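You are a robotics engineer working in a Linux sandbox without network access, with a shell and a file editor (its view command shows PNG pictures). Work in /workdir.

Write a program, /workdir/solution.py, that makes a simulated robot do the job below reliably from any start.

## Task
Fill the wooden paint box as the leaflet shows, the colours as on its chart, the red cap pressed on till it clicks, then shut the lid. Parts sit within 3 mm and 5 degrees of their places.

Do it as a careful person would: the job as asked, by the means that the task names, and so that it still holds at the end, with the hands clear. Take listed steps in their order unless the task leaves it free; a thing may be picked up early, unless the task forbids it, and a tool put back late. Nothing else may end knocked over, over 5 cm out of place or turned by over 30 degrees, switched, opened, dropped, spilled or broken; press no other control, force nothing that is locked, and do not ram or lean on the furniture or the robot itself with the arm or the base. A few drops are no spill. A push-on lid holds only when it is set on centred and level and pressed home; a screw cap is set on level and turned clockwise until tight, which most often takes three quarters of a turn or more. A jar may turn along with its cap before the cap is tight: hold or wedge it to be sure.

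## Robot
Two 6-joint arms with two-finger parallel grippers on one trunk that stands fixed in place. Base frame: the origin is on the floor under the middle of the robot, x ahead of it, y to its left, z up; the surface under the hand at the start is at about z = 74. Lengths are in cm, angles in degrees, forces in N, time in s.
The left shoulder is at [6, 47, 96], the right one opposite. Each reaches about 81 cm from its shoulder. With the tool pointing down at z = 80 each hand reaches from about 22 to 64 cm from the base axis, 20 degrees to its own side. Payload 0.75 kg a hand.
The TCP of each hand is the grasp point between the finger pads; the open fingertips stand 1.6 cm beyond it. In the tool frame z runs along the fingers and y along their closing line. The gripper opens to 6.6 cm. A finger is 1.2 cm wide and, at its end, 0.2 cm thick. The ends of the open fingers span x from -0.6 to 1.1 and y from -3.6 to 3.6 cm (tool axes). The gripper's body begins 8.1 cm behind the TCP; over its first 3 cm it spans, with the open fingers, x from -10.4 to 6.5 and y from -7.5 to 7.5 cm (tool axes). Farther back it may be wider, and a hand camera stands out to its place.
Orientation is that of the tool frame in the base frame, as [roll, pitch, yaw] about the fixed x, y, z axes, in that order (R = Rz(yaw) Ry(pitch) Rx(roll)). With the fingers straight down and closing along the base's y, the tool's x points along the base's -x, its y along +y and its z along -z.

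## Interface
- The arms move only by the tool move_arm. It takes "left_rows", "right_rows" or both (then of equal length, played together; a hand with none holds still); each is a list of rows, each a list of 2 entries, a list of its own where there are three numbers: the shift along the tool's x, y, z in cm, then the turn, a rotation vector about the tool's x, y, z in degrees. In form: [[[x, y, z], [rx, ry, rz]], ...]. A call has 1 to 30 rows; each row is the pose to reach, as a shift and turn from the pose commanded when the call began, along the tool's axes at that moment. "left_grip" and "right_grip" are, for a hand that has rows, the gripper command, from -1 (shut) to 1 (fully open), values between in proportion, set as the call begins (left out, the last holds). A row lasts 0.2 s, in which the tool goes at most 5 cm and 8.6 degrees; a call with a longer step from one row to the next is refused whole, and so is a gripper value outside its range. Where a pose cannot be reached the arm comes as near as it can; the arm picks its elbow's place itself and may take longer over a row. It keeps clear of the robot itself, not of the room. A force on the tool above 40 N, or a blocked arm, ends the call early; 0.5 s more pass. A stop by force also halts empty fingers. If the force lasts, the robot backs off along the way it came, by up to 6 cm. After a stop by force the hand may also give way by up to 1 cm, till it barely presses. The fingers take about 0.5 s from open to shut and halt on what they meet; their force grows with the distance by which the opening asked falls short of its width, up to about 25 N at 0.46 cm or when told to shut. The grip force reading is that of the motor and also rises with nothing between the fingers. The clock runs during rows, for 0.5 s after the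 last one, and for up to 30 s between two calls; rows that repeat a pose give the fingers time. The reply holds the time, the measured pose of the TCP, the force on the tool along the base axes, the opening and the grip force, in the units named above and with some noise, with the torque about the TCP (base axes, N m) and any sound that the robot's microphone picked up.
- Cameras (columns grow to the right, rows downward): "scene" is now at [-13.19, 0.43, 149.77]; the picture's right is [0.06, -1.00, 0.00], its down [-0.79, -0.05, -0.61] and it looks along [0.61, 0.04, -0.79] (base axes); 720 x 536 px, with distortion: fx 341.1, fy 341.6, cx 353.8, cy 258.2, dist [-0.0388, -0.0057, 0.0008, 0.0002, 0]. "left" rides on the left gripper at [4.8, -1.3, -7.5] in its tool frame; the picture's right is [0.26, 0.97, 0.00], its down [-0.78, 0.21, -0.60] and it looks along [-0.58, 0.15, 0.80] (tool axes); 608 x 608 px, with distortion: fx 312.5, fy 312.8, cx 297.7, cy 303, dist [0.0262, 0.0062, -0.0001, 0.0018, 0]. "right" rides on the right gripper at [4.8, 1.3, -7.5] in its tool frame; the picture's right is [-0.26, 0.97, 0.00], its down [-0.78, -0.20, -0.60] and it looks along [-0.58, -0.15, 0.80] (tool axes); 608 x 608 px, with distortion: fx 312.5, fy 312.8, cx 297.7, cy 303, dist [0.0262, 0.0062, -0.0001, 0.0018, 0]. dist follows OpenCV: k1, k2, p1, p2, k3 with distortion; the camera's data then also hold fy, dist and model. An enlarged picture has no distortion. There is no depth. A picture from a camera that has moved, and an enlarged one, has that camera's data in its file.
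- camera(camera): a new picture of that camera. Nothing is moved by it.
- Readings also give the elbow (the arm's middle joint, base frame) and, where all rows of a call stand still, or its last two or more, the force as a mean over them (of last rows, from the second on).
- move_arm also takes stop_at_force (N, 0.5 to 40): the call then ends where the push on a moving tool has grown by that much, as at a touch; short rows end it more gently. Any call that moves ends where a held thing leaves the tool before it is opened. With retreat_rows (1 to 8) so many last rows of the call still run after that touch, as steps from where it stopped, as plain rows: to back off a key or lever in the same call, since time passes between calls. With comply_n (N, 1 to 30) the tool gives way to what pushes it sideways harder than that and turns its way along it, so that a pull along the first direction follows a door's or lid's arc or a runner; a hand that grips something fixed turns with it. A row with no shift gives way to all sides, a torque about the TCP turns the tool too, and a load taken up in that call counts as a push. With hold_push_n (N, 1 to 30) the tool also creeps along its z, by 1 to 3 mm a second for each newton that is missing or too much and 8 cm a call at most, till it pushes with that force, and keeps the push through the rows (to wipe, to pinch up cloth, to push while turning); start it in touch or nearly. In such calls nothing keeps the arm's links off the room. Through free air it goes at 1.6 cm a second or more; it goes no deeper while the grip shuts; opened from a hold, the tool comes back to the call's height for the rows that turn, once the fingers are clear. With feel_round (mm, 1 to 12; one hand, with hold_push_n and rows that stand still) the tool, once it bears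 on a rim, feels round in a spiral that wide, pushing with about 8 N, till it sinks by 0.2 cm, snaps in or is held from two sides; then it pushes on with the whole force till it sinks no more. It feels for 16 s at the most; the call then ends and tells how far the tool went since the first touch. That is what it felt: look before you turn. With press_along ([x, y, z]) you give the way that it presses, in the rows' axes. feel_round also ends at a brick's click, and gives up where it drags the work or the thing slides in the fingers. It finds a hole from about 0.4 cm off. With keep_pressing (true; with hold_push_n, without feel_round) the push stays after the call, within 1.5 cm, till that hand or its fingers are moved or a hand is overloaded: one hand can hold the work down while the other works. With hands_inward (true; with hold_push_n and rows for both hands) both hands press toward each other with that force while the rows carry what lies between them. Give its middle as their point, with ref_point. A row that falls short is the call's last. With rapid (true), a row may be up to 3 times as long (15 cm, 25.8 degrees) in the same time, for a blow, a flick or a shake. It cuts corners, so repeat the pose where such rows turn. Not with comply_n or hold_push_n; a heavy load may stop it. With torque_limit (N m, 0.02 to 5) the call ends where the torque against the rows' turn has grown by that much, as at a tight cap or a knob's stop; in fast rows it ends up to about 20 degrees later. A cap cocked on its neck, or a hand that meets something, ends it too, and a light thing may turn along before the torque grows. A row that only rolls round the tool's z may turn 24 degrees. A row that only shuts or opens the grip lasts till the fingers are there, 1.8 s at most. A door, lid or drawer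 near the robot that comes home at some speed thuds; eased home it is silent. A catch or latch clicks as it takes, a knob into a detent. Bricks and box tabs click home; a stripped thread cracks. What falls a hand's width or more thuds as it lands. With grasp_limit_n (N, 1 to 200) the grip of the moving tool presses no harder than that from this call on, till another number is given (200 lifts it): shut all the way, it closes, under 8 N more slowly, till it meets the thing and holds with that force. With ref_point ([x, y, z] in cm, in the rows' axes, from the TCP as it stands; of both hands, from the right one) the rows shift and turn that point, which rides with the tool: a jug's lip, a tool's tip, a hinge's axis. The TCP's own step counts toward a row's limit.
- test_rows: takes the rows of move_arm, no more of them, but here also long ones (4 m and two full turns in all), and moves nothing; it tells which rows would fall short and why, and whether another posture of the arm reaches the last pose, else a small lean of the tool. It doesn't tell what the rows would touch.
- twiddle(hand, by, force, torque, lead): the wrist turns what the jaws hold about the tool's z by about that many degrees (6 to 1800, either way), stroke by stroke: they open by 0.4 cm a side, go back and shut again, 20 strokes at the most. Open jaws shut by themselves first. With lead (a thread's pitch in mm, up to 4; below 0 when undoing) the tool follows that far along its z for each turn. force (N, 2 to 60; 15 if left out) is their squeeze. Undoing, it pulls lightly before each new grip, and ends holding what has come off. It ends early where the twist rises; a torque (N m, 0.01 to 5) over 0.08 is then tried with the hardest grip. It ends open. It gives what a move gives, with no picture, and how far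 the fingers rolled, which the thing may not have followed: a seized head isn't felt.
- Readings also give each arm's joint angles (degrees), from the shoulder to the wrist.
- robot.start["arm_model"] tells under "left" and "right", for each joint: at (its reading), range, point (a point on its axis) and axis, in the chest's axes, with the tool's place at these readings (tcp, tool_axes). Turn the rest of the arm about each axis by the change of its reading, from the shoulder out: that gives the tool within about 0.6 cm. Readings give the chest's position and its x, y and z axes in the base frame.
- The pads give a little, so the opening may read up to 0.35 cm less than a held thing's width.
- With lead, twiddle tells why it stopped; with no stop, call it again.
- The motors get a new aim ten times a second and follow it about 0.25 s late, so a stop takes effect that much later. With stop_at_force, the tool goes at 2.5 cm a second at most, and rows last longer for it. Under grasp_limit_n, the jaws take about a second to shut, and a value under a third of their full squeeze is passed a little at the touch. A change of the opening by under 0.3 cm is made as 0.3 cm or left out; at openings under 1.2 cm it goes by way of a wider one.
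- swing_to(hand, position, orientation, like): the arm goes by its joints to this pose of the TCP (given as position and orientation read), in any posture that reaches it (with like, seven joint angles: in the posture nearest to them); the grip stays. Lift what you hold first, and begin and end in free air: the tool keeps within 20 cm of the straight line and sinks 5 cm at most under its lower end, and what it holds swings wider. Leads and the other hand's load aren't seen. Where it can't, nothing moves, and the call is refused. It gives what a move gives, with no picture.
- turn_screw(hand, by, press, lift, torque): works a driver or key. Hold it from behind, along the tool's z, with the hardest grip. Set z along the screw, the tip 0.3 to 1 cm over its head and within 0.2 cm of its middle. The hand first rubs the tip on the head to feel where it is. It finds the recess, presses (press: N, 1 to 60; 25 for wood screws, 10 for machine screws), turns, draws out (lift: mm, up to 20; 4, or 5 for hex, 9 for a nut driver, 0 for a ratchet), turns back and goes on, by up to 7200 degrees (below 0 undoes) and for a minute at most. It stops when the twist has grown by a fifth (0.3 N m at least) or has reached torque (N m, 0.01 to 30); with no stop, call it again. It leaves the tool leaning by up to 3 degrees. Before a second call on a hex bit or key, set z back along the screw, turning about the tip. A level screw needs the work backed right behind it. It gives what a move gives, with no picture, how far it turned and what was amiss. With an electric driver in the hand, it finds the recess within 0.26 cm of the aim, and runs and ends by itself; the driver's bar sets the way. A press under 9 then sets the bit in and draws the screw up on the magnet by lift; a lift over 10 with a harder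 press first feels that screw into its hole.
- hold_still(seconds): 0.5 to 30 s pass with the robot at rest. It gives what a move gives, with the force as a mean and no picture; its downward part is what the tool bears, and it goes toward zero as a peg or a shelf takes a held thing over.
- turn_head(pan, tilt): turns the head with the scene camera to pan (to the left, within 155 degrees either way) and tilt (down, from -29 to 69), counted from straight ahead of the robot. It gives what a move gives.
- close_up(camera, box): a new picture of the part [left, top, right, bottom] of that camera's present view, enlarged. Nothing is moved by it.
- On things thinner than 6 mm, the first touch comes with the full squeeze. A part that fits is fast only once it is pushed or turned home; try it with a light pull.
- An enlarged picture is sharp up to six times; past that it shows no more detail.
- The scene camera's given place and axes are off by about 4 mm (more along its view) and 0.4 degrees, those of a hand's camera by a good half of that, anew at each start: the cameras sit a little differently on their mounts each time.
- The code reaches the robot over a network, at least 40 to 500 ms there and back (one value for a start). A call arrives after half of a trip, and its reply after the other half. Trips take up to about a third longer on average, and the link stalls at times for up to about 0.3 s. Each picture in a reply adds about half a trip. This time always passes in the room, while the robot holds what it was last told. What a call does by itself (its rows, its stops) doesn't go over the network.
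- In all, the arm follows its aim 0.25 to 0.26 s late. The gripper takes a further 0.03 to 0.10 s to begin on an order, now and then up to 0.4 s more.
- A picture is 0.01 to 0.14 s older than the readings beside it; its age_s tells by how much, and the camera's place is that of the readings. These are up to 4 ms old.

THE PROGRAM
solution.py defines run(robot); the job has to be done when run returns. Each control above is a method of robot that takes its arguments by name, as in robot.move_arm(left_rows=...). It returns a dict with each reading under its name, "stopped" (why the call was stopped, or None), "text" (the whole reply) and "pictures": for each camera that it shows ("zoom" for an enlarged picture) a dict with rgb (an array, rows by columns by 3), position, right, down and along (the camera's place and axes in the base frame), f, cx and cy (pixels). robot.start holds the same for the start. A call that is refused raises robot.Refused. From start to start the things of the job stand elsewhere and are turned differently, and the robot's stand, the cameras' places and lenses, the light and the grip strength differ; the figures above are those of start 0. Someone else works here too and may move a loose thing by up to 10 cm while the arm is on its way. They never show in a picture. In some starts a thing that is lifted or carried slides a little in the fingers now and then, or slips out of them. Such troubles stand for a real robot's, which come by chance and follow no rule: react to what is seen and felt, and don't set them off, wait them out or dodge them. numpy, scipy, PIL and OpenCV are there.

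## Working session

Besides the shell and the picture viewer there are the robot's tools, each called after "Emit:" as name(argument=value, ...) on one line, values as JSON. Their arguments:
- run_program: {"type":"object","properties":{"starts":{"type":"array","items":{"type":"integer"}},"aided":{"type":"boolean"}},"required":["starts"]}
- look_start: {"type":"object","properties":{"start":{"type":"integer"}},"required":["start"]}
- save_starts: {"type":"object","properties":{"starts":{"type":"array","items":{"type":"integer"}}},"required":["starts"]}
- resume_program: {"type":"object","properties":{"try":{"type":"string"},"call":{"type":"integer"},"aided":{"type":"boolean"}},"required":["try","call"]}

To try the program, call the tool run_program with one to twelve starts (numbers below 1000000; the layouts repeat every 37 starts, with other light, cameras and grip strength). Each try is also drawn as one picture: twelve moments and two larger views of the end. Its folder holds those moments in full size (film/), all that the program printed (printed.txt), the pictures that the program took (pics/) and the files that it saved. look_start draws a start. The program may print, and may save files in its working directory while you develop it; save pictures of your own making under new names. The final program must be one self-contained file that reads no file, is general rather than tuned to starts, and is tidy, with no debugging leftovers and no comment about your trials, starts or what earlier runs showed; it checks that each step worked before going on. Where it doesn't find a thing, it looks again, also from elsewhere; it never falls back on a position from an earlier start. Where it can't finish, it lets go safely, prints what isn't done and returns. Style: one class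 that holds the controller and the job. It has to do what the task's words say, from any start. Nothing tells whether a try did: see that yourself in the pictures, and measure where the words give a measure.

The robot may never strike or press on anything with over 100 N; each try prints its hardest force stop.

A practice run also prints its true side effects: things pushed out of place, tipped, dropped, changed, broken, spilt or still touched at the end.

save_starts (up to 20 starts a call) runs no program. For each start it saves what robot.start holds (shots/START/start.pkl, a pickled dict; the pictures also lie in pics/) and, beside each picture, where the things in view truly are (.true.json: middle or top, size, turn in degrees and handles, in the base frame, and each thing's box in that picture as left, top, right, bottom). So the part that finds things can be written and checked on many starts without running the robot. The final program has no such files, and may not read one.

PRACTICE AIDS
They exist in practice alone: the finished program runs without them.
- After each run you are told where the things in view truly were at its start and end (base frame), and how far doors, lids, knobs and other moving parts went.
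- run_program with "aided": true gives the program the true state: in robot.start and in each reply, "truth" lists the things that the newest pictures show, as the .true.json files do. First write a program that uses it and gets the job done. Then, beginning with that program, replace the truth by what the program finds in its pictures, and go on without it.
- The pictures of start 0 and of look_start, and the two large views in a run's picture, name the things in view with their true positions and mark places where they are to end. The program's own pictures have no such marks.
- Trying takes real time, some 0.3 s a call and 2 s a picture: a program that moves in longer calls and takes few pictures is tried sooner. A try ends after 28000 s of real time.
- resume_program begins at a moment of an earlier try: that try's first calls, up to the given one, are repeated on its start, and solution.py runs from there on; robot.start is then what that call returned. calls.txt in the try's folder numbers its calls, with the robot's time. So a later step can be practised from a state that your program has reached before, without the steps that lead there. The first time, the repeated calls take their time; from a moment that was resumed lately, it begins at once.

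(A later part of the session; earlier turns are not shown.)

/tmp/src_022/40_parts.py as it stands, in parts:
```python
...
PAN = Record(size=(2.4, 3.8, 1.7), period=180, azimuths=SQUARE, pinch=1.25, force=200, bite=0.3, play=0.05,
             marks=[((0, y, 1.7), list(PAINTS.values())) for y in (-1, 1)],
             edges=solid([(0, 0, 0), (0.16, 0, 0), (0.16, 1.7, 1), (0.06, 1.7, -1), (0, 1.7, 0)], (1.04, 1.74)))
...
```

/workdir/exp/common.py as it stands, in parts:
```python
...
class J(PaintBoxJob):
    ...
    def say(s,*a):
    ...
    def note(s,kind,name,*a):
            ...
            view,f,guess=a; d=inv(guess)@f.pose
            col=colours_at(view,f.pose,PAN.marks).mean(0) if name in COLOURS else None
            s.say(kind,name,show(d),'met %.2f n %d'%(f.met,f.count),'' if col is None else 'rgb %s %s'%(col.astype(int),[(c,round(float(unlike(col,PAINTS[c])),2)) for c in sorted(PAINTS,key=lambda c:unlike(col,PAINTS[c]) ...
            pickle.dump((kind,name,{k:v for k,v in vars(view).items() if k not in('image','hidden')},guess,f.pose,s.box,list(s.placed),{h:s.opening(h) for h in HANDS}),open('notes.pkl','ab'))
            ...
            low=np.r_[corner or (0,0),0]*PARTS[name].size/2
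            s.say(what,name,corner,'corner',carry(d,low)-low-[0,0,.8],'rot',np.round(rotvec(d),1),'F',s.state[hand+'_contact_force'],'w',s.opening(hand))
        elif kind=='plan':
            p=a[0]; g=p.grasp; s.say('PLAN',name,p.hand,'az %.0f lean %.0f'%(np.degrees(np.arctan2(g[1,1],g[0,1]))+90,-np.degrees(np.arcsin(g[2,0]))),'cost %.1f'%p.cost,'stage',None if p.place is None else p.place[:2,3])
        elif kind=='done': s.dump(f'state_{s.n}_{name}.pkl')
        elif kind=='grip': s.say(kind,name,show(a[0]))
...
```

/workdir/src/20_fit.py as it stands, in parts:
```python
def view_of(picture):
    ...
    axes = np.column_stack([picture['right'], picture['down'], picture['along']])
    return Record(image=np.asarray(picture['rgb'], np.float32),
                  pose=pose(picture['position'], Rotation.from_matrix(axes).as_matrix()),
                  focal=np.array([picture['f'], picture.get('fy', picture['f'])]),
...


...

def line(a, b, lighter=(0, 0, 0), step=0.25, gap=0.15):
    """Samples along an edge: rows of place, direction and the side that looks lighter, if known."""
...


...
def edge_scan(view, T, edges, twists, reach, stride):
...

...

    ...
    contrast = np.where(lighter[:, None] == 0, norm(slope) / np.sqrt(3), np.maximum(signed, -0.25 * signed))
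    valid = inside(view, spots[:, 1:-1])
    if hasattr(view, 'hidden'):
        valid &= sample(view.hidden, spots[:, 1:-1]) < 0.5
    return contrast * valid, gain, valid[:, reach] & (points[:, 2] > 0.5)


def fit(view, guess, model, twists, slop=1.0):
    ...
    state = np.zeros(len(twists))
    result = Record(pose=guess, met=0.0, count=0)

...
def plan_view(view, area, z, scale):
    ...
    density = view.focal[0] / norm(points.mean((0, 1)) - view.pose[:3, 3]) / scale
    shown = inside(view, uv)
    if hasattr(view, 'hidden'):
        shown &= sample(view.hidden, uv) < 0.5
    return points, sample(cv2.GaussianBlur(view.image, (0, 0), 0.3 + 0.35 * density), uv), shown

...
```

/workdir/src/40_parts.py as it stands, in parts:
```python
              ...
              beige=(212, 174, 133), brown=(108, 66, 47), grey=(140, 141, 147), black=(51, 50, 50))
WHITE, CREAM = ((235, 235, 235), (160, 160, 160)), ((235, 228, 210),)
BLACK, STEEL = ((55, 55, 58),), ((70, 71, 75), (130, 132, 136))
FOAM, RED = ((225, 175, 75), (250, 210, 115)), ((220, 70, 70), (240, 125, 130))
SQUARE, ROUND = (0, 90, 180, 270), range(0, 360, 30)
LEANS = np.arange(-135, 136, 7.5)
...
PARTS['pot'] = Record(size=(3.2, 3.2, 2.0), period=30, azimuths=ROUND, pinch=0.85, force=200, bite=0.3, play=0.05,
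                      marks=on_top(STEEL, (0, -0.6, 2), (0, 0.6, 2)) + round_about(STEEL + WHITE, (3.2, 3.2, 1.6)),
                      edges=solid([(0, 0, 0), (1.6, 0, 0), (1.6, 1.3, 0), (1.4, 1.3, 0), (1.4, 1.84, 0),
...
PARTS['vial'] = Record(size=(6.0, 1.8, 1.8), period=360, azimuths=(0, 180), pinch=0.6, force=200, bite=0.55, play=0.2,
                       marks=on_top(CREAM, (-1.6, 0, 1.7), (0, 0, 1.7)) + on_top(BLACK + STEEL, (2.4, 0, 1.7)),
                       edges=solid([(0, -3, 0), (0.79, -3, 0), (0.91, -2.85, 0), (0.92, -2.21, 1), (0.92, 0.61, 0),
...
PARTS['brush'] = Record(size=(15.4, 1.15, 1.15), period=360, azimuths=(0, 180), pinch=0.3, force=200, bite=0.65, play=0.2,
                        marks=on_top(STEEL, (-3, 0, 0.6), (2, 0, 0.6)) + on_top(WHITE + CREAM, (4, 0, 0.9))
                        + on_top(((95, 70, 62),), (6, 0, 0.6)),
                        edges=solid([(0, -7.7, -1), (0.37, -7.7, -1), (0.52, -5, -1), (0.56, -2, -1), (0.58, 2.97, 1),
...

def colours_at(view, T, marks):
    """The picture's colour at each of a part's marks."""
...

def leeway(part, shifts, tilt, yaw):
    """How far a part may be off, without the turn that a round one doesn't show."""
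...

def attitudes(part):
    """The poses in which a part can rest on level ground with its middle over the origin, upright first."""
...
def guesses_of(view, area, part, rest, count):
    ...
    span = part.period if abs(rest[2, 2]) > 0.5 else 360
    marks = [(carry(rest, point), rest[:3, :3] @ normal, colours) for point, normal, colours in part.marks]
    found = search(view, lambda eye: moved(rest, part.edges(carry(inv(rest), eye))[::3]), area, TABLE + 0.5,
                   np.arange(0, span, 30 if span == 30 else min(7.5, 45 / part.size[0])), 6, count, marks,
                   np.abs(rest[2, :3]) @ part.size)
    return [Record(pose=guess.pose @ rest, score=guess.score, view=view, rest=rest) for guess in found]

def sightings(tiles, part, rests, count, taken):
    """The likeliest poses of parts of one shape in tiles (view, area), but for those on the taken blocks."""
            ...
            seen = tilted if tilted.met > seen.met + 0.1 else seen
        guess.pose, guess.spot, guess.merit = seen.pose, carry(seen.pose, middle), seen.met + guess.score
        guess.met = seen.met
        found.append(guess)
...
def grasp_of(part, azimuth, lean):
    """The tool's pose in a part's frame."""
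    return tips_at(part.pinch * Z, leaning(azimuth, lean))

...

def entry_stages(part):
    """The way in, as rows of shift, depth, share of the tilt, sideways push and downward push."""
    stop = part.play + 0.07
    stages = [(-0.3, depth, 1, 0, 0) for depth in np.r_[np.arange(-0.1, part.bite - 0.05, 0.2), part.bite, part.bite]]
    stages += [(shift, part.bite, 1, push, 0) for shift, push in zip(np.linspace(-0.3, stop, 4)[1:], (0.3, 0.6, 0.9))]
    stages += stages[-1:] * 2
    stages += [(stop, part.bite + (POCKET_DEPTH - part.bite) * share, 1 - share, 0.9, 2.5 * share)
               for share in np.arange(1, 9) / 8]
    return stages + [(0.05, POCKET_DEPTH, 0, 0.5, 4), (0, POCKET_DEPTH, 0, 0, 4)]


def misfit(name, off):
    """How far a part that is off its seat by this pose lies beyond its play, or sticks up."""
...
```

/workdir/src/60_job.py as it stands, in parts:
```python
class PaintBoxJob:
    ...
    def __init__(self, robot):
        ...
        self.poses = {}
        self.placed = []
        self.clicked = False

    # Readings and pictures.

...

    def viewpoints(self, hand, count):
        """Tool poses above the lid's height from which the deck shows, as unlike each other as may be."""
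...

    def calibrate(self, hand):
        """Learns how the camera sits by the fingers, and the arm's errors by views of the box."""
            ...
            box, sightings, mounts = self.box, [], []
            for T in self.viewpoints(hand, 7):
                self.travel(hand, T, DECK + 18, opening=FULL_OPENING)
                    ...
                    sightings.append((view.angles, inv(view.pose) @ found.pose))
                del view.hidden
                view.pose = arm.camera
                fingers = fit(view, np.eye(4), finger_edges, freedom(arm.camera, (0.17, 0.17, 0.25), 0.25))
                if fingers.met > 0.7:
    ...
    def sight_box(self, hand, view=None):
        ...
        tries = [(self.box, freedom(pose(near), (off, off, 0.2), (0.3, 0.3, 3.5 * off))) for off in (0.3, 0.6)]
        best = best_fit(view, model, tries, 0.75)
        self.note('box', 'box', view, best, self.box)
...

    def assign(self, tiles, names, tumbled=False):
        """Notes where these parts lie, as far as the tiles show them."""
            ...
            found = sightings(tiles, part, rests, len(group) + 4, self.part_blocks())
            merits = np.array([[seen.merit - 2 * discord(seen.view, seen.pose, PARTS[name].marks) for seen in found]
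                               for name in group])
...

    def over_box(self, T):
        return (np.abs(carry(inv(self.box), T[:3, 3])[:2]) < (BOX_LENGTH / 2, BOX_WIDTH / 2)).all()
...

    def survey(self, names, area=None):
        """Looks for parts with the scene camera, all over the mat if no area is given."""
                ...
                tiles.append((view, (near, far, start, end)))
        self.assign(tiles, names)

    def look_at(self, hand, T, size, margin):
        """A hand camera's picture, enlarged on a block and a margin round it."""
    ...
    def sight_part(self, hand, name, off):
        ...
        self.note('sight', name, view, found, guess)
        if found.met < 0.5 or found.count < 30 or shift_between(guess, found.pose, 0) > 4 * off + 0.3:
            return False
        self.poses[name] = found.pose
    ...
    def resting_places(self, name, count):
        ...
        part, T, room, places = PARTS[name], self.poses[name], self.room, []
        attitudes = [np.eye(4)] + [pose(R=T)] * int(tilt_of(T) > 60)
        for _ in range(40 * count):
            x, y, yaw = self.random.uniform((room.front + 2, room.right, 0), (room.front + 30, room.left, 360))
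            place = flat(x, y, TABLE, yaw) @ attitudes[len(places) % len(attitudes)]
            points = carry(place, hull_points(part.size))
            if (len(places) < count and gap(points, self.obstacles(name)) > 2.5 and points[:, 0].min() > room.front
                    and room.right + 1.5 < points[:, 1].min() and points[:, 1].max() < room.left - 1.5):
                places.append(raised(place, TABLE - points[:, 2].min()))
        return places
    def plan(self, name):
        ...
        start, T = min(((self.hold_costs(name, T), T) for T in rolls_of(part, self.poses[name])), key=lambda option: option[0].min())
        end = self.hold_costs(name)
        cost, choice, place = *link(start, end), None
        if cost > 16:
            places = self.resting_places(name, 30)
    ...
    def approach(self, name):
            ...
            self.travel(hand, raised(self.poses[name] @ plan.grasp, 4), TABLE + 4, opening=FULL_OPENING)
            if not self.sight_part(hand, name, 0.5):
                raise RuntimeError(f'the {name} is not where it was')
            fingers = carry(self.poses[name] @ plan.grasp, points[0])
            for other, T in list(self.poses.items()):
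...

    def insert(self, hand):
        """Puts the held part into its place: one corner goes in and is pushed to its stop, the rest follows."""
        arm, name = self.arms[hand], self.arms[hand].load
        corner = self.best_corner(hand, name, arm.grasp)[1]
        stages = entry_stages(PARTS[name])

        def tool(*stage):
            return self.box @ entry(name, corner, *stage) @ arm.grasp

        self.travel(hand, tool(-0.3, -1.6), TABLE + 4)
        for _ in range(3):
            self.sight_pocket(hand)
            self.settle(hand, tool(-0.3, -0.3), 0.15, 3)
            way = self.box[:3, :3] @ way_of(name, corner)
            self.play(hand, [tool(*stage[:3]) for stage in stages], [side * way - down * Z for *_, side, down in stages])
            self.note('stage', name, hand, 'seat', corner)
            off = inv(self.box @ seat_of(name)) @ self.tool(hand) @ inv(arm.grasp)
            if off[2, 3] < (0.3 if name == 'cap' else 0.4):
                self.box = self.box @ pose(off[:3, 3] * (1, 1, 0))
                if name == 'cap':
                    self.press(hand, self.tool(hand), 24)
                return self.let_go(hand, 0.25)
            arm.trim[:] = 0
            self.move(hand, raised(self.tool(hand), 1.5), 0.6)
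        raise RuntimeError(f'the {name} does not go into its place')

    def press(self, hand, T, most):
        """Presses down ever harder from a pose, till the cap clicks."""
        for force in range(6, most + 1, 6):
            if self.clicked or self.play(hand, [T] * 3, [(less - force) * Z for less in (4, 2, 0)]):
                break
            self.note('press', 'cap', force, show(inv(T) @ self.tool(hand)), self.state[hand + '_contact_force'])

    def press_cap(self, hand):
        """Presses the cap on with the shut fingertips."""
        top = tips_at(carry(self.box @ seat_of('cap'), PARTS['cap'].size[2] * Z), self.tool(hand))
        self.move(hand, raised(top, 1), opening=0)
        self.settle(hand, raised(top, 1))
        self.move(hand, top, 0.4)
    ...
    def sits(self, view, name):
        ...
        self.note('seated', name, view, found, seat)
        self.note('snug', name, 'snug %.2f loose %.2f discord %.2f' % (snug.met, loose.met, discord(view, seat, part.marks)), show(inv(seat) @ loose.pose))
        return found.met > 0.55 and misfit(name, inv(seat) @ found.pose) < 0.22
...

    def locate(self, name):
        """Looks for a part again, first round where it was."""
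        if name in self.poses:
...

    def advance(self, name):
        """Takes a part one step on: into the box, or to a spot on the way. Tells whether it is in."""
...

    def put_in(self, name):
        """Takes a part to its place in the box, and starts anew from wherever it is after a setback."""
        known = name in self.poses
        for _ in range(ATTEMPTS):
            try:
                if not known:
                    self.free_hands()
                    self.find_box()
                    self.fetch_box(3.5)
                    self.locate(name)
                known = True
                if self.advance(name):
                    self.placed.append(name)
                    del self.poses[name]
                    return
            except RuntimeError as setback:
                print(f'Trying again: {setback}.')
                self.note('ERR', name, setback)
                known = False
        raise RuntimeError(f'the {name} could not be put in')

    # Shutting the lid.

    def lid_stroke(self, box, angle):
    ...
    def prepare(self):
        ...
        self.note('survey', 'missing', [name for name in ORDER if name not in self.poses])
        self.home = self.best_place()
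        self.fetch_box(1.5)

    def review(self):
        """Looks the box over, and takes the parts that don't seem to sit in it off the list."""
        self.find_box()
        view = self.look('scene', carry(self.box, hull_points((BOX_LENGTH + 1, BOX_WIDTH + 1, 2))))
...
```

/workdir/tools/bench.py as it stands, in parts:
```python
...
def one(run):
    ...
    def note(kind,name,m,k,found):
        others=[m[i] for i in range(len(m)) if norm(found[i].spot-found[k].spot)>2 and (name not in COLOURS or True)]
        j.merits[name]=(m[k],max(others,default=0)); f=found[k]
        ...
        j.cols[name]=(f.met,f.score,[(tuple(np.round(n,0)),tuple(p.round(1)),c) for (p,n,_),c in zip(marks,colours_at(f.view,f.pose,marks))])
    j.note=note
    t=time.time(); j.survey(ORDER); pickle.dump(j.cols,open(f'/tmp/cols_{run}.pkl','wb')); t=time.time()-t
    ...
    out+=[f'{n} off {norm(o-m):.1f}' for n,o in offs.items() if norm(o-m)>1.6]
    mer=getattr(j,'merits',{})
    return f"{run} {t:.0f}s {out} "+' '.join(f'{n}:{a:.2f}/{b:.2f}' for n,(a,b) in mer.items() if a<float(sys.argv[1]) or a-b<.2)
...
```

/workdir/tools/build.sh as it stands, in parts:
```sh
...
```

```bash
cd /workdir; python3 - <<'E'
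s=open('src/40_parts.py').read()
s=s.replace('''WHITE, CREAM = ((235, 235, 235), (160, 160, 160)), ((235, 228, 210),)
BLACK, STEEL = ((55, 55, 58),), ((70, 71, 75), (130, 132, 136))
FOAM, RED = ((225, 175, 75), (250, 210, 115)), ((220, 70, 70), (240, 125, 130))
''','''WHITE, CREAM = ((250, 250, 250),), ((250, 245, 228),)
BLACK, STEEL = ((56, 55, 58),), ((70, 71, 76), (130, 132, 138))
FOAM, RED = ((243, 203, 114), (235, 175, 90)), ((180, 52, 45), (230, 85, 85), (246, 130, 130))
''')
s=s.replace("round_about(STEEL + WHITE, (3.2, 3.2, 1.6))","round_about(STEEL + ((170, 140, 105), (120, 150, 135)), (3.2, 3.2, 1.6))")
s=s.replace("on_top(STEEL, (-3, 0, 0.6), (2, 0, 0.6))","on_top(BLACK, (-3, 0, 0.6), (2, 0, 0.6))").replace("((95, 70, 62),)","((82, 63, 54),)")
s=s.replace("on_top(BLACK + STEEL, (2.4","on_top(STEEL, (2.4")
a=s.index('def colours_at('); b=s.index('def leeway(')
s=s[:a]+'''def marks_at(part, T):
    """The marks of a part that lies at T, darker where they face away from the sky."""
    marks = []
    for point, normal, colours in part.marks:
        light = 1.0 if T[2, :3] @ normal > 0.6 else 0.55
        marks.append((carry(T, point), T[:3, :3] @ normal, tuple(tuple(light * np.array(c)) for c in colours)))
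    return marks


def discord(view, part, T):
    """How far the picture's colours are from those of the marks of a part that lies at T."""
    patch = [(x, y, 0) for x, y in product((-0.1, 0, 0.1), repeat=2)]
    offs = [min(0.6, unlike(np.median(sample(view.image, pixels(view, [point + patch])), 1)[0], colours))
            for point, _, colours in facing(marks_at(part, T), view.pose[:3, 3])]
    return np.mean(offs or [0.6])


'''+s[b:]
s=s.replace('''    marks = [(carry(rest, point), rest[:3, :3] @ normal, colours) for point, normal, colours in part.marks]
''','').replace("6, count, marks,\n","6, count, marks_at(part, rest),\n")
open('src/40_parts.py','w').write(s)
s=open('src/60_job.py').read()
s=s.replace("discord(seen.view, seen.pose, PARTS[name].marks)","discord(seen.view, PARTS[name], seen.pose)").replace("discord(view, seat, part.marks)","discord(view, part, seat)")
open('src/60_job.py','w').write(s)
s=open('tools/bench.py').read()
a=s.index("        others=["); b=s.index("    j.note=note")
s=s[:a]+'''        if name in COLOURS: others=[]
        else: others=[m[i] for i in range(len(m)) if norm(found[i].spot-found[k].spot)>2]
        j.merits[name]=(m[k],max(others,default=0)); f=found[k]
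        if name in COLOURS:
            others=[m[i] for i in range(len(m)) if found[i].spot[1]<j.room.left-2]
            j.merits[name]=(m[k],max(others,default=0))
        j.cols[name]=(f.met,f.score,discord(f.view,PARTS[name],f.pose),j.merits[name][1])
'''+s[b:]
open('tools/bench.py','w').write(s)
E
cat > tools/cs.py <<'E'
import sys; sys.path.insert(0,'/workdir/tools')
from d import *
C={f[10:-4]:pickle.load(open(f,'rb')) for f in sorted(glob.glob('/tmp/cols_*.pkl'))}
for name in ORDER:
    a=np.array([C[r][name] for r in C]); print('%6s'%name,*['%s %.2f %.2f %.2f |'%(k,*np.percentile(a[:,i],[10,50,100])) for i,k in enumerate(['met','score','disc','false'])])
E
tools/build.sh; OMP_NUM_THREADS=1 python3 tools/bench.py .62; python3 tools/cs.py
```

```text
024_start2 16s ['pot MISSING'] pot:0.31/0.14
024_start22 15s ['pad off 84.5'] pad:0.52/0.48
024_start33 14s [] yellow:0.53/-0.22 vial:0.55/0.35 pad:0.59/0.32
024_start8 14s [] 
025_start37 13s ['beige MISSING'] beige:0.17/0.18
025_start38 13s ['vial MISSING'] vial:0.21/0.17
025_start40 12s ['red MISSING', 'beige MISSING'] red:-0.45/-0.45 beige:-0.03/0.29
025_start41 12s ['brush MISSING'] brush:0.49/0.07
025_start42 14s [] 
025_start43 14s ['green MISSING'] green:-0.36/-0.36
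025_start44 15s [] 
025_start46 13s [] 
025_start47 14s [] teal:0.58/-0.20
025_start48 13s ['beige MISSING'] beige:0.12/0.22
025_start50 12s [] 
025_start51 12s [] pink:0.59/0.15 purple:0.56/-0.21 brown:0.59/-0.15 brush:0.52/0.05
yellow met 0.67 0.77 0.90 | score 0.18 0.22 0.26 | disc 0.04 0.07 0.15 | false -0.35 -0.21 0.00 |
orange met 0.57 0.68 0.83 | score 0.21 0.25 0.29 | disc 0.03 0.05 0.12 | false -0.35 -0.21 0.00 |
   red met 0.64 0.67 0.79 | score 0.18 0.28 0.32 | disc 0.02 0.05 0.45 | false -0.35 -0.21 0.00 |
  pink met 0.70 0.76 0.91 | score 0.19 0.21 0.24 | disc 0.03 0.05 0.14 | false -0.01 0.13 0.25 |
purple met 0.55 0.64 0.79 | score 0.24 0.25 0.31 | disc 0.04 0.05 0.10 | false -0.22 -0.09 0.04 |
  blue met 0.64 0.67 0.75 | score 0.22 0.26 0.30 | disc 0.04 0.06 0.10 | false -0.35 -0.21 0.00 |
  teal met 0.61 0.67 0.82 | score 0.22 0.24 0.29 | disc 0.03 0.05 0.10 | false -0.35 -0.21 0.00 |
 green met 0.63 0.68 0.81 | score 0.24 0.29 0.32 | disc 0.02 0.05 0.47 | false -0.35 -0.21 0.00 |
 beige met 0.44 0.71 0.80 | score 0.17 0.27 0.31 | disc 0.03 0.05 0.24 | false 0.14 0.19 0.29 |
 brown met 0.60 0.66 0.78 | score 0.26 0.30 0.34 | disc 0.03 0.05 0.13 | false -0.20 -0.14 0.00 |
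  grey met 0.65 0.71 0.82 | score 0.22 0.26 0.30 | disc 0.02 0.04 0.11 | false 0.27 0.41 0.51 |
 black met 0.61 0.64 0.77 | score 0.24 0.29 0.33 | disc 0.03 0.05 0.11 | false -0.01 0.08 0.23 |
   pot met 0.71 0.76 0.83 | score 0.17 0.23 0.27 | disc 0.06 0.09 0.13 | false 0.23 0.34 0.48 |
   pad met 0.75 0.86 1.00 | score 0.21 0.27 0.38 | disc 0.03 0.07 0.15 | false 0.35 0.44 0.65 |
  dish met 0.69 0.84 0.89 | score 0.30 0.35 0.46 | disc 0.02 0.03 0.09 | false 0.17 0.28 0.46 |
   cap met 0.77 0.91 1.00 | score 0.13 0.23 0.31 | disc 0.07 0.09 0.15 | false -0.31 -0.22 0.12 |
  vial met 0.62 0.84 0.89 | score 0.13 0.26 0.29 | disc 0.02 0.04 0.07 | false 0.22 0.30 0.37 |
 brush met 0.57 0.62 0.83 | score 0.11 0.18 0.20 | disc 0.03 0.05 0.12 | false -0.02 0.08 0.25 |
```

```bash
cd /workdir; python3 - <<'E'
s=open('src/40_parts.py').read()
a=s.index('def attitudes('); b=s.index('def sightings(')
s=s[:a]+'''def resting(part, R):
    """The pose of a part with these axes that touches level ground, with its middle over the origin."""
    return pose(np.abs(R[2]) @ part.size / 2 * Z, R) @ pose(-part.size[2] / 2 * Z)


def attitudes(part):
    """The ways in which a part may lie on level ground: upright, upside down, on a side."""
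    if part.period == 360:
        return [np.eye(4)]
    sides = [axis for axis, length in ((X, part.size[1]), (Y, part.size[0])) if length < 2.5 * part.size[2]]
    return [resting(part, R) for R in [np.eye(3), turn(X, 180)] + [turn(axis, 90) for axis in sides[:1 + (part.period != 30)]]]


def askew(part):
    """The ways in which a part may lean on an edge."""
    return [resting(part, turn(axis, 22)) for axis in {30: [X], 180: [X, Y], 360: []}[part.period]]


def guesses_of(view, area, part, rest, count):
    """The likeliest poses in an area of a part that lies in an attitude."""
    span = part.period if abs(rest[2, 2]) > 0.99 else 360
    found = search(view, lambda eye: moved(rest, part.edges(carry(inv(rest), eye))[::3]), area, TABLE + 0.5,
                   np.arange(0, span, 30 if span == 30 else min(7.5, 45 / part.size[0])), 6, count,
                   marks_at(part, rest), np.abs(rest[2, :3]) @ part.size)
    return [Record(pose=guess.pose @ rest, score=guess.score, view=view, rest=rest) for guess in found]


'''+s[b:]
open('src/40_parts.py','w').write(s)
s=open('src/60_job.py').read()
a=s.index('    def assign('); b=s.index('    def over_box(')
s=s[:a]+'''    def assign(self, tiles, names, least, tumbled):
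        """Notes where these parts lie, as far as the tiles show them with the least merit."""
        pans = [name for name in names if name in COLOURS]
        for group in [pans] * bool(pans) + [[name] for name in reversed(names) if name not in pans]:
            part = ANY_PAN if len(group) > 1 else PARTS[group[0]]
            rests = attitudes(part) + askew(part) if tumbled else [np.eye(4)]
            found = sightings(tiles, part, rests, len(group) + 4, self.part_blocks())
            merits = np.array([[seen.merit - 2 * discord(seen.view, PARTS[name], seen.pose) for seen in found]
                               for name in group])
            for i, j in zip(*linear_sum_assignment(np.maximum(merits, least - 0.01), maximize=True)):
                self.note('merit', group[i], merits[i], j, found)
                if merits[i, j] > least:
                    self.poses[group[i]] = self.grounded(found[j].pose, found[j].view.pose[:3, 3])

    def spot(self, tiles, names):
        """Finds parts in tiles: first those that show plainly and stand upright, then the others."""
        for least, tumbled in ((0.68, False), (0.45, True)):
            self.assign(tiles, [name for name in names if name not in self.poses], least, tumbled)

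'''+s[b:]
s=s.replace("        self.assign(tiles, names)\n","        self.spot(tiles, names)\n")
open('src/60_job.py','w').write(s)
s=open('tools/bench.py').read()
s=s.replace("    mer=getattr","    out+=[f'{n} tilt {tilt_of(T):.0f}' for n,T in j.poses.items() if tilt_of(T)>12]\n    mer=getattr")
open('tools/bench.py','w').write(s)
E
tools/build.sh; OMP_NUM_THREADS=1 python3 tools/bench.py .62
```

```text
024_start2 19s ['dish tilt 16', 'pot tilt 22'] 
024_start22 24s ['pad tilt 27'] 
024_start33 33s ['pad tilt 18'] yellow:0.53/0.11 vial:0.55/0.09
024_start8 13s [] 
025_start37 26s ['beige MISSING', 'pad tilt 18'] beige:0.36/0.40
025_start38 22s ['vial MISSING', 'pad tilt 16', 'cap tilt 23'] vial:0.17/0.25
025_start40 22s ['red off 39.0', 'cap tilt 19', 'red tilt 90', 'beige tilt 36'] red:0.47/0.47 beige:0.67/0.67
025_start41 15s ['cap tilt 22', 'pad tilt 13'] brush:0.49/0.07
025_start42 14s ['cap tilt 19'] 
025_start43 26s ['green MISSING', 'pot tilt 21'] green:-0.37/0.29
025_start44 12s [] 
025_start46 13s [] 
025_start47 22s ['teal tilt 22'] teal:0.59/0.45
025_start48 27s ['beige tilt 90'] 
025_start50 14s [] 
025_start51 39s ['pad tilt 15'] pink:0.59/0.35 brush:0.52/0.05 pot:0.66/0.47
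```

```bash
cd /workdir; python3 - <<'E'
s=open('src/20_fit.py').read()
s=s.replace("result = Record(pose=guess, met=0.0, count=0)","result = Record(pose=guess, met=0.0, count=0)")
s=s.replace('''def line(a, b''','''def showing(view, uv):
    """Which pixels lie in the picture and behind nothing that is known to hide it."""
    return inside(view, uv) & (sample(view.hidden, uv) < 0.5)


def line(a, b''')
s=s.replace('''    valid = inside(view, spots[:, 1:-1])
    if hasattr(view, 'hidden'):
        valid &= sample(view.hidden, spots[:, 1:-1]) < 0.5
''','''    valid = showing(view, spots[:, 1:-1])
''')
s=s.replace('''    shown = inside(view, uv)
    if hasattr(view, 'hidden'):
        shown &= sample(view.hidden, uv) < 0.5
    return points, sample(cv2.GaussianBlur(view.image, (0, 0), 0.3 + 0.35 * density), uv), shown''','''    return points, sample(cv2.GaussianBlur(view.image, (0, 0), 0.3 + 0.35 * density), uv), showing(view, uv)''')
s=s.replace('''    return Record(image=np.asarray(picture['rgb'], np.float32),
''','''    image = np.asarray(picture['rgb'], np.float32)
    return Record(image=image, hidden=np.zeros(image.shape[:2], np.float32),
''')
open('src/20_fit.py','w').write(s)
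s=open('src/40_parts.py').read()
a=s.index('def discord('); b=s.index('def leeway(')
s=s[:a]+'''def discord(view, part, T):
    """How far the picture's colours are from those of the marks of a part that lies at T."""
    offs = []
    for point, _, colours in facing(marks_at(part, T), view.pose[:3, 3]):
        patch = pixels(view, [[point + (x, y, 0) for x, y in product((-0.1, 0, 0.1), repeat=2)]])
        if showing(view, patch).all():
            offs.append(min(0.6, unlike(np.median(sample(view.image, patch)[0], 0), colours)))
    return np.mean(offs or [0.3])


'''+s[b:]
s=s.replace('''        guess.pose, guess.spot, guess.merit = seen.pose, carry(seen.pose, middle), seen.met + guess.score
''','''        shown = showing(guess.view, pixels(guess.view, [carry(seen.pose, hull_points(part.size))])).mean()
        guess.pose, guess.spot = seen.pose, carry(seen.pose, middle)
        guess.merit = seen.met * shown + guess.score - 0.08 * (guess.rest[2, 2] < 0.99)
''')
open('src/40_parts.py','w').write(s)
s=open('src/60_job.py').read()
s=s.replace("""                del view.hidden
                view.pose = arm.camera
""","""                view.pose, view.hidden = arm.camera, 0 * view.hidden
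""")
open('src/60_job.py','w').write(s)
E
tools/build.sh; OMP_NUM_THREADS=1 python3 tools/bench.py .62 025_start40 025_start47 025_start48 025_start38
cat > /tmp/a.py <<'E'
import sys; sys.path.insert(0,'/workdir/tools')
from bench import *
ims=[]
for a in sys.argv[1:]:
    run,name=a.split(':'); run='025_start'+run if '_' not in run else run
    j=replay(run,start_box(run)); last={}
    j.note=lambda kind,n,m,k,found: last.update({n:found[k]})
    j.survey([name]); g=last[name]; v=g.view
    f=fit(v,g.pose,PARTS[name].edges,leeway(PARTS[name],.02,.1,.1))
    im=draw(v,f,sc=2); c=(pixels(v,g.spot)*2).astype(int); im=np.pad(im,((150,150),(150,150),(0,0)))
    ims.append(im[c[1]:c[1]+300,c[0]:c[0]+300]); print(a,g.spot,tilt_of(g.pose),f.met)
sheet(ims,5)
E
python3 /tmp/a.py 38:cap 40:cap 42:cap 47:teal 41:brush
```

```text
025_start40 25s ['red MISSING', 'cap tilt 19', 'beige tilt 36'] red:-0.62/0.39 beige:0.59/0.59
025_start47 28s [] teal:0.58/0.25
025_start48 30s ['beige MISSING'] beige:0.14/0.36 brush:0.56/0.25
025_start38 24s ['vial MISSING', 'brush MISSING', 'pad tilt 16', 'cap tilt 23'] brush:0.43/0.00 vial:0.17/0.04
38:cap [ 32.06 -28.81  75.77] 22.953357139744085 0.8254545454545454
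40:cap [ 42.32 -26.6   74.99] 19.32503654340465 0.875
42:cap [ 45.67 -39.94  75.07] 18.824804937169247 0.8699186991869918
47:teal [59.38 39.67 75.34] 180.0 0.8401486988847584
41:brush [ 53.23 -28.05  75.05] 1.2074182697257333e-06 0.6620689655172414
```

View /workdir/view/a.png

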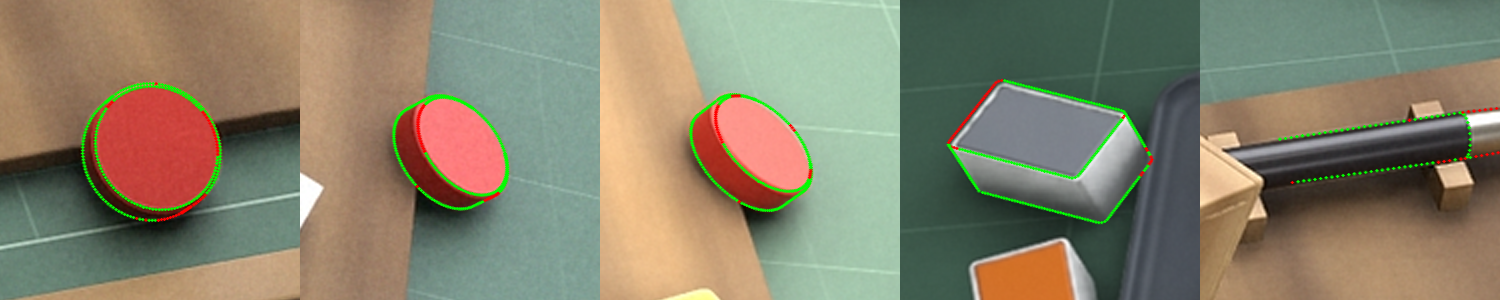

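```bash
cd /workdir; python3 - <<'E'
s=open('src/60_job.py').read()
# viewpoints
a=s.index('    def viewpoints('); b=s.index('    def calibrate(')
s=s[:a]+'''    def viewpoints(self, hand, points, tries):
        """Tool poses above the lid's height, those from which most of the points show first."""
        options, body = [], np.vstack(gripper_points(FULL_OPENING))
        middle = np.r_[points.mean(0)[:2], DECK]
        for _ in range(tries):
            x, y, z, azimuth, lean, roll = self.random.uniform((-20, -20, 21, 0, -15, -20), (10, 20, 26, 360, 40, 20))
            T = pose(middle + (x, y, z), leaning(azimuth, lean) @ turn(X, roll))
            q = self.angles(hand, T)
            if slack(q) < 4 or abs(q[3]) > 70 or carry(T, body)[:, 2].min() < DECK + 18:
                continue
            lens = self.lens(hand, T)
            uv = pixels(lens, points)
            free = inside(lens, uv, 30) & ((uv[:, 1] < 210) | (np.abs(uv[:, 0] - 304) < 90))
            free &= ~behind(points, lens.pose[:3, 3], *box_blocks(self.box)[1], 0.5)
            options.append(Record(pose=T, hand=hand, share=free.mean(), posture=q * (2, 1, 1, 1.5, 1.5, 0.7),
                                  distance=norm(lens.pose[:3, 3] - middle)))
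        return sorted(options, key=lambda option: option.distance / 200 - option.share)

    def tour(self, hand, count):
        """Tool poses from which the deck shows, as unlike each other as may be."""
        options = self.viewpoints(hand, carry(self.box, deck_edges(20 * Z, step=1.5)[:, :3]), 4000)
        options = options[:max(4 * count, len(options) // 5)]
        chosen = options[:1]
        while len(chosen) < min(count, len(options)):
            chosen.append(max(options, key=lambda option: min(norm(option.posture - other.posture) for other in chosen)))
        return [option.pose for option in sorted(chosen, key=lambda option: option.posture[5])]

'''+s[b:]
s=s.replace("for T in self.viewpoints(hand, 7):","for T in self.tour(hand, 7):")
s=s.replace("best = best_fit(view, model, tries, 0.75)","best = best_fit(view, model, tries, 0.85, 2.0)")
# finding
a=s.index('    def assign('); b=s.index('    def over_box(')
s=s[:a]+'''    def assign(self, tiles, names, tumbled, decoys):
        """Notes where parts lie: those that stand upright and show plainly, or any that may be made out."""
        pans, least = [name for name in names if name in COLOURS], 0.45 if tumbled else 0.68
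        for group in [pans] * bool(pans) + [[name] for name in reversed(names) if name not in pans]:
            part = ANY_PAN if len(group) > 1 else PARTS[group[0]]
            rests = attitudes(part) + askew(part) if tumbled else [np.eye(4)]
            found = sightings(tiles, part, rests, len(group) + 4, self.part_blocks(*group) + decoys)
            merits = np.array([[seen.merit - 2 * discord(seen.view, PARTS[name], seen.pose) for seen in found]
                               for name in group])
            for i, j in zip(*linear_sum_assignment(np.maximum(merits, least - 0.01), maximize=True)):
                self.note('merit', group[i], merits[i], j, found)
                if merits[i, j] > least:
                    self.poses[group[i]] = self.grounded(found[j].pose, found[j].view.pose[:3, 3])

    def spot(self, tiles, wanted, decoys=()):
        """Finds the wanted parts in tiles; the other pans are found anew, so that none is taken for another."""
        pans = [name for name in COLOURS if name in self.poses and set(wanted) & set(COLOURS)]
        self.assign(tiles, wanted + pans, False, list(decoys))
        self.assign(tiles, [name for name in wanted if name not in self.poses], True, list(decoys))

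'''+s[b:]
a=s.index('    def survey(self'); b=s.index('    def look_at(')
s=s[:a]+'''    def cells(self, size, area=None):
        """Splits an area (front, back, right, left), or else the whole mat, into cells of at most this size."""
        room = self.room
        front, back, right, left = area or (room.front - 3, room.front + 35, room.right - 35, room.left + 32)
        xs, ys = (np.linspace(low, high, int((high - low) / size) + 2) for low, high in ((front, back), (right, left)))
        return [(*x, *y) for x, y in product(zip(xs, xs[1:]), zip(ys, ys[1:]))]

    def tile(self, camera, cell):
        """A picture of a cell, with what the lid hides marked in it."""
        view = self.look(camera, np.array(list(product(np.add(cell[:2], (-3, 3)), np.add(cell[2:], (-3, 3)), [DECK]))))
        lid, size = box_blocks(self.box)[1]
        view.hidden = np.maximum(view.hidden, mask_of(view, [carry(lid, hull_points(size))]))
        return view, cell

    def survey(self, names, area=None, decoys=()):
        """Looks for parts with the scene camera."""
        self.spot([self.tile('scene', cell) for cell in self.cells(27, area)], names, decoys)

    def scout(self, name, place):
        """Looks for a part with the hands' cameras, cell by cell outward from a place."""
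        for cell in sorted(self.cells(13), key=lambda cell: norm(np.reshape(cell, (2, 2)).mean(1) - place)):
            points = np.array(list(product(np.linspace(*cell[:2], 4), np.linspace(*cell[2:], 4), [DECK])))
            options = [option for hand in HANDS for option in self.viewpoints(hand, points, 600)[:1]]
            best = max(options, key=lambda option: option.share, default=None)
            if best and best.share > 0.3:
                self.park(HANDS[best.hand == 'left'])
                self.travel(best.hand, best.pose, TABLE + 8, opening=FULL_OPENING)
                self.spot([self.tile(best.hand, cell)], [name])
                if name in self.poses:
                    return

    def locate(self, name):
        """Looks for a part again: round where it was, all over the mat, and then from the hands."""
        x, y = self.poses.pop(name, self.box)[:2, 3]
        decoys = [(T, (1, 1, 3)) for other, T in self.refuted if other == name]
        for area in ((x - 13, x + 13, y - 13, y + 13), None):
            if name not in self.poses:
                self.survey([name], area, decoys)
        if name not in self.poses:
            self.scout(name, (x, y))
        return name in self.poses

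'''+s[b:]
a=s.index('    def locate(self, name):\n        """Looks for a part again, first'); b=s.index('    def advance(')
s=s[:a]+s[b:]
s=s.replace('''        self.placed = []
''','''        self.placed = []
        self.refuted = []
        self.setbacks = 0
''')
s=s.replace('''        if found.met < 0.5 or found.count < 30 or shift_between(guess, found.pose, 0) > 4 * off + 0.3:
            return False''','''        if (found.met < 0.5 or found.count < 30 or discord(view, part, found.pose) > 0.3
                or shift_between(guess, found.pose, 0) > 4 * off + 0.3):
            return False''')
s=s.replace('''            if not self.sight_part(hand, name, 0.5):
                raise''','''            if not self.sight_part(hand, name, 0.5):
                self.refuted.append((name, flat(*carry(self.poses[name], PARTS[name].size[2] / 2 * Z)[:2], TABLE)))
                raise''')
a=s.index('    def put_in('); b=s.index('    # Shutting the lid.')
s=s[:a]+'''    def put_in(self, name):
        """Takes a part to its place in the box, and starts anew from wherever it is after a setback."""
        known, self.setbacks = name in self.poses, 0
        for _ in range(ATTEMPTS):
            try:
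                if not known:
                    self.free_hands()
                    self.find_box()
                    self.fetch_box(3.5)
                    known = self.locate(name)
                if not known:
                    break
                if self.advance(name):
                    self.placed.append(name)
                    del self.poses[name]
                    return
            except RuntimeError as setback:
                print(f'Trying again: {setback}.')
                self.note('ERR', name, setback)
                known, self.setbacks = False, self.setbacks + 1
        raise RuntimeError(f'the {name} could not be put in' if known or name in self.poses else f'the {name} is not to be seen')

'''+s[b:]
s=s.replace('''        end = self.hold_costs(name)
''','''        end = self.hold_costs(name)
        start = start + self.random.uniform(0, 2 * max(self.setbacks - 1, 0), start.shape[:2] + (1,))
''')
s=s.replace('''        attitudes = [np.eye(4)] + [pose(R=T)] * int(tilt_of(T) > 60)
''','''        rests = attitudes(part) if tilt_of(T) > 60 else [np.eye(4)]
''').replace('''            place = flat(x, y, TABLE, yaw) @ attitudes[len(places) % len(attitudes)]
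''','''            place = flat(x, y, TABLE, yaw) @ rests[len(places) % len(rests)]
''').replace("places.append(raised(place, TABLE - points[:, 2].min()))","places.append(place)")
s=s.replace('''        self.home = self.best_place()
        self.fetch_box(1.5)
''','''        self.home = self.best_place()
        self.fetch_box(1.5)
        if len(self.poses) < len(ORDER):
            self.survey([name for name in ORDER if name not in self.poses])
        self.note('survey', 'missing', [name for name in ORDER if name not in self.poses])
''')
# insertion
a=s.index('    def insert('); b=s.index('    def press(self')
s=s[:a]+'''    def insert(self, hand):
        """Puts the held part into its place: one corner goes in and is pushed to its stop, the rest follows."""
        arm, name = self.arms[hand], self.arms[hand].load
        corner = self.best_corner(hand, name, arm.grasp)[1]
        part = PARTS[name]

        def tool(*stage):
            return self.box @ entry(name, corner, *stage) @ arm.grasp

        def go(stages):
            way = self.box[:3, :3] @ way_of(name, corner)
            self.play(hand, [tool(*stage[:3]) for stage in stages], [side * way - down * Z for *_, side, down in stages])

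        self.travel(hand, tool(-0.3, -1.6), TABLE + 4)
        for _ in range(3):
            self.sight_pocket(hand)
            self.settle(hand, tool(-0.3, -0.3), 0.15, 3)
            self.note('stage', name, hand, 'over', corner)
            self.move(hand, tool(-0.3, part.bite), 0.2)
            self.note('stage', name, hand, 'down', corner)
            self.settle(hand, tool(-0.3, part.bite), 0.1, 3)
            self.note('stage', name, hand, 'settled', corner)
            sideways, home = entry_stages(part)
            go(sideways)
            self.note('stage', name, hand, 'pushed', corner)
            go(home)
            self.note('stage', name, hand, 'seat', corner)
            off = inv(self.box @ seat_of(name)) @ self.tool(hand) @ inv(arm.grasp)
            if off[2, 3] < (0.3 if name == 'cap' else 0.4):
                self.box = self.box @ pose(off[:3, 3] * (1, 1, 0))
                if name == 'cap':
                    self.press(hand, self.tool(hand), 24)
                return self.let_go(hand, 0.25)
            arm.trim[:] = 0
            self.move(hand, raised(self.tool(hand), 1.5), 0.6)
        raise RuntimeError(f'the {name} does not go into its place')

'''+s[b:]
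open('src/60_job.py','w').write(s)

s=open('src/40_parts.py').read()
a=s.index('def entry_stages('); b=s.index('def misfit(')
s=s[:a]+'''def entry_stages(part):
    """The way to the stop and the way home, as rows of shift, depth, share of the tilt, sideways and downward push."""
    stop = part.play + 0.07
    sideways = [(shift, part.bite, 1, push, 0) for shift, push in zip(np.linspace(-0.3, stop, 4)[1:], (0.3, 0.6, 0.9))]
    home = [(stop, part.bite + (POCKET_DEPTH - part.bite) * share, 1 - share, 0.9, 2.5 * share)
            for share in np.arange(1, 9) / 8]
    return sideways, home + [(0.05, POCKET_DEPTH, 0, 0.5, 4), (0, POCKET_DEPTH, 0, 0, 4)]


'''+s[b:]
s=s.replace('''    return tips_at(part.pinch * Z, leaning(azimuth, lean))''','''    height = part.pinch if abs(lean) < 90 else part.size[2] - part.pinch
    return tips_at(height * Z, leaning(azimuth, lean))''')
open('src/40_parts.py','w').write(s)

s=open('exp/common.py').read()
s=s.replace("""            col=colours_at(view,f.pose,PAN.marks).mean(0) if name in COLOURS else None
""","").replace("""'' if col is None else 'rgb %s %s'%(col.astype(int),[(c,round(float(unlike(col,PAINTS[c])),2)) for c in sorted(PAINTS,key=lambda c:unlike(col,PAINTS[c]))[:2]]))""","""'disc %.2f'%discord(view,PARTS[name],f.pose) if name in PARTS else '', 'tilt %.0f'%tilt_of(f.pose) if tilt_of(f.pose)>8 else '')""")
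s=s.replace("""'F',s.state[hand+'_contact_force'],'w',s.opening(hand))""","""'F',s.state[hand+'_contact_force'],'w',s.opening(hand),'q',s.angles(hand).round(0),'trim',s.arms[hand].trim)""")
s=s.replace("""        elif kind=='done'""","""        elif kind=='merit':
            m,j,found=a
            if m[j]<.75: s.say(kind,name,'%.2f'%m[j],found[j].spot,'tilt %.0f'%tilt_of(found[j].pose))
        elif kind=='done'""")
open('exp/common.py','w').write(s)
E
cat > exp/e17.py <<'E'
def run(robot):
    j=J(robot); j.prepare(); j.note('done','ready')
    for name in ['teal','brown','grey','blue']:
        try: j.put_in(name)
        except RuntimeError as e: j.say('FAIL',e); j.free_hands()
        j.note('done',name)
E
tools/build.sh exp/common.py exp/e17.py;  OMP_NUM_THREADS=1 python3 tools/bench.py .62 025_start40 025_start47
```

```text
025_start40 20s ['red MISSING', 'cap tilt 19', 'beige tilt 36'] red:-0.62/0.39 beige:0.59/0.59
025_start47 22s [] teal:0.58/0.25
```

Emit:
run_program(starts=[33])

```text
start 33: the program ran to its end; ended at 414 s after 234 calls; force stops 0; side effects: none; picture: runs/026_start33/film.png
truly, at the start (base frame, cm): wooden paint box middle [58.3, -1.0, 74.8], turned 111.0 degrees; yellow paint pan middle [45.2, 20.5, 75.2], turned -91.0 degrees; orange paint pan middle [63.4, 26.8, 75.2], turned -180.0 degrees; red paint pan middle [59.0, 20.7, 75.2], turned -87.0 degrees; pink paint pan middle [44.4, 31.6, 75.2], turned -41.0 degrees; purple paint pan middle [58.8, 32.3, 75.2], turned -94.0 degrees; blue paint pan middle [65.7, 32.3, 75.2], turned -85.0 degrees; teal paint pan middle [50.7, 32.6, 75.2], turned -67.0 degrees; green paint pan middle [52.1, 20.6, 75.2], turned -89.0 degrees; beige paint pan middle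 [65.9, 20.7, 75.2], turned -85.0 degrees; brown paint pan middle [43.2, 39.3, 74.8], turned -86.0 degrees; grey paint pan middle [58.9, 26.5, 75.2], turned -83.0 degrees; black paint pan middle [51.4, 39.3, 74.8], turned 166.0 degrees; mixing dish middle [55.0, -25.0, 75.6], turned -90.0 degrees; lifting pad middle [57.0, -39.9, 75.5], turned 166.0 degrees; water pot middle [60.4, -31.8, 75.8], turned -101.0 degrees
truly, at the end (base frame, cm): wooden paint box middle [49.4, 1.6, 74.8], turned -109.0 degrees; yellow paint pan middle [45.0, 21.0, 75.2], turned -92.0 degrees; orange paint pan middle [63.3, 27.0, 75.2], turned 179.0 degrees; purple paint pan middle [58.8, 32.5, 75.2], turned -95.0 degrees; blue paint pan middle [52.4, -2.9, 75.7], turned -109.0 degrees; teal paint pan middle [52.3, 12.5, 75.7], turned -109.0 degrees; green paint pan middle [51.9, 21.0, 75.2], turned -90.0 degrees; beige paint pan middle [65.7, 20.9, 75.2], turned -86.0 degrees; brown paint pan middle [49.4, 4.4, 75.7], turned 71.0 degrees; grey paint pan middle [48.4, 1.5, 75.7], turned -109.0 degrees; mixing dish middle [55.0, -25.0, 75.6], turned -90.0 degrees; lifting pad middle [57.0, -39.9, 75.5], turned 166.0 degrees; water pot middle [60.4, -31.8, 75.8], turned -101.0 degrees; travel brush middle [68.6, -29.0, 75.8], turned -180.0 degrees; gum vial middle [62.2, -25.0, 75.7], turned -180.0 degrees; water pot cap middle [44.8, -31.8, 75.3], turned -7.0 degrees
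```

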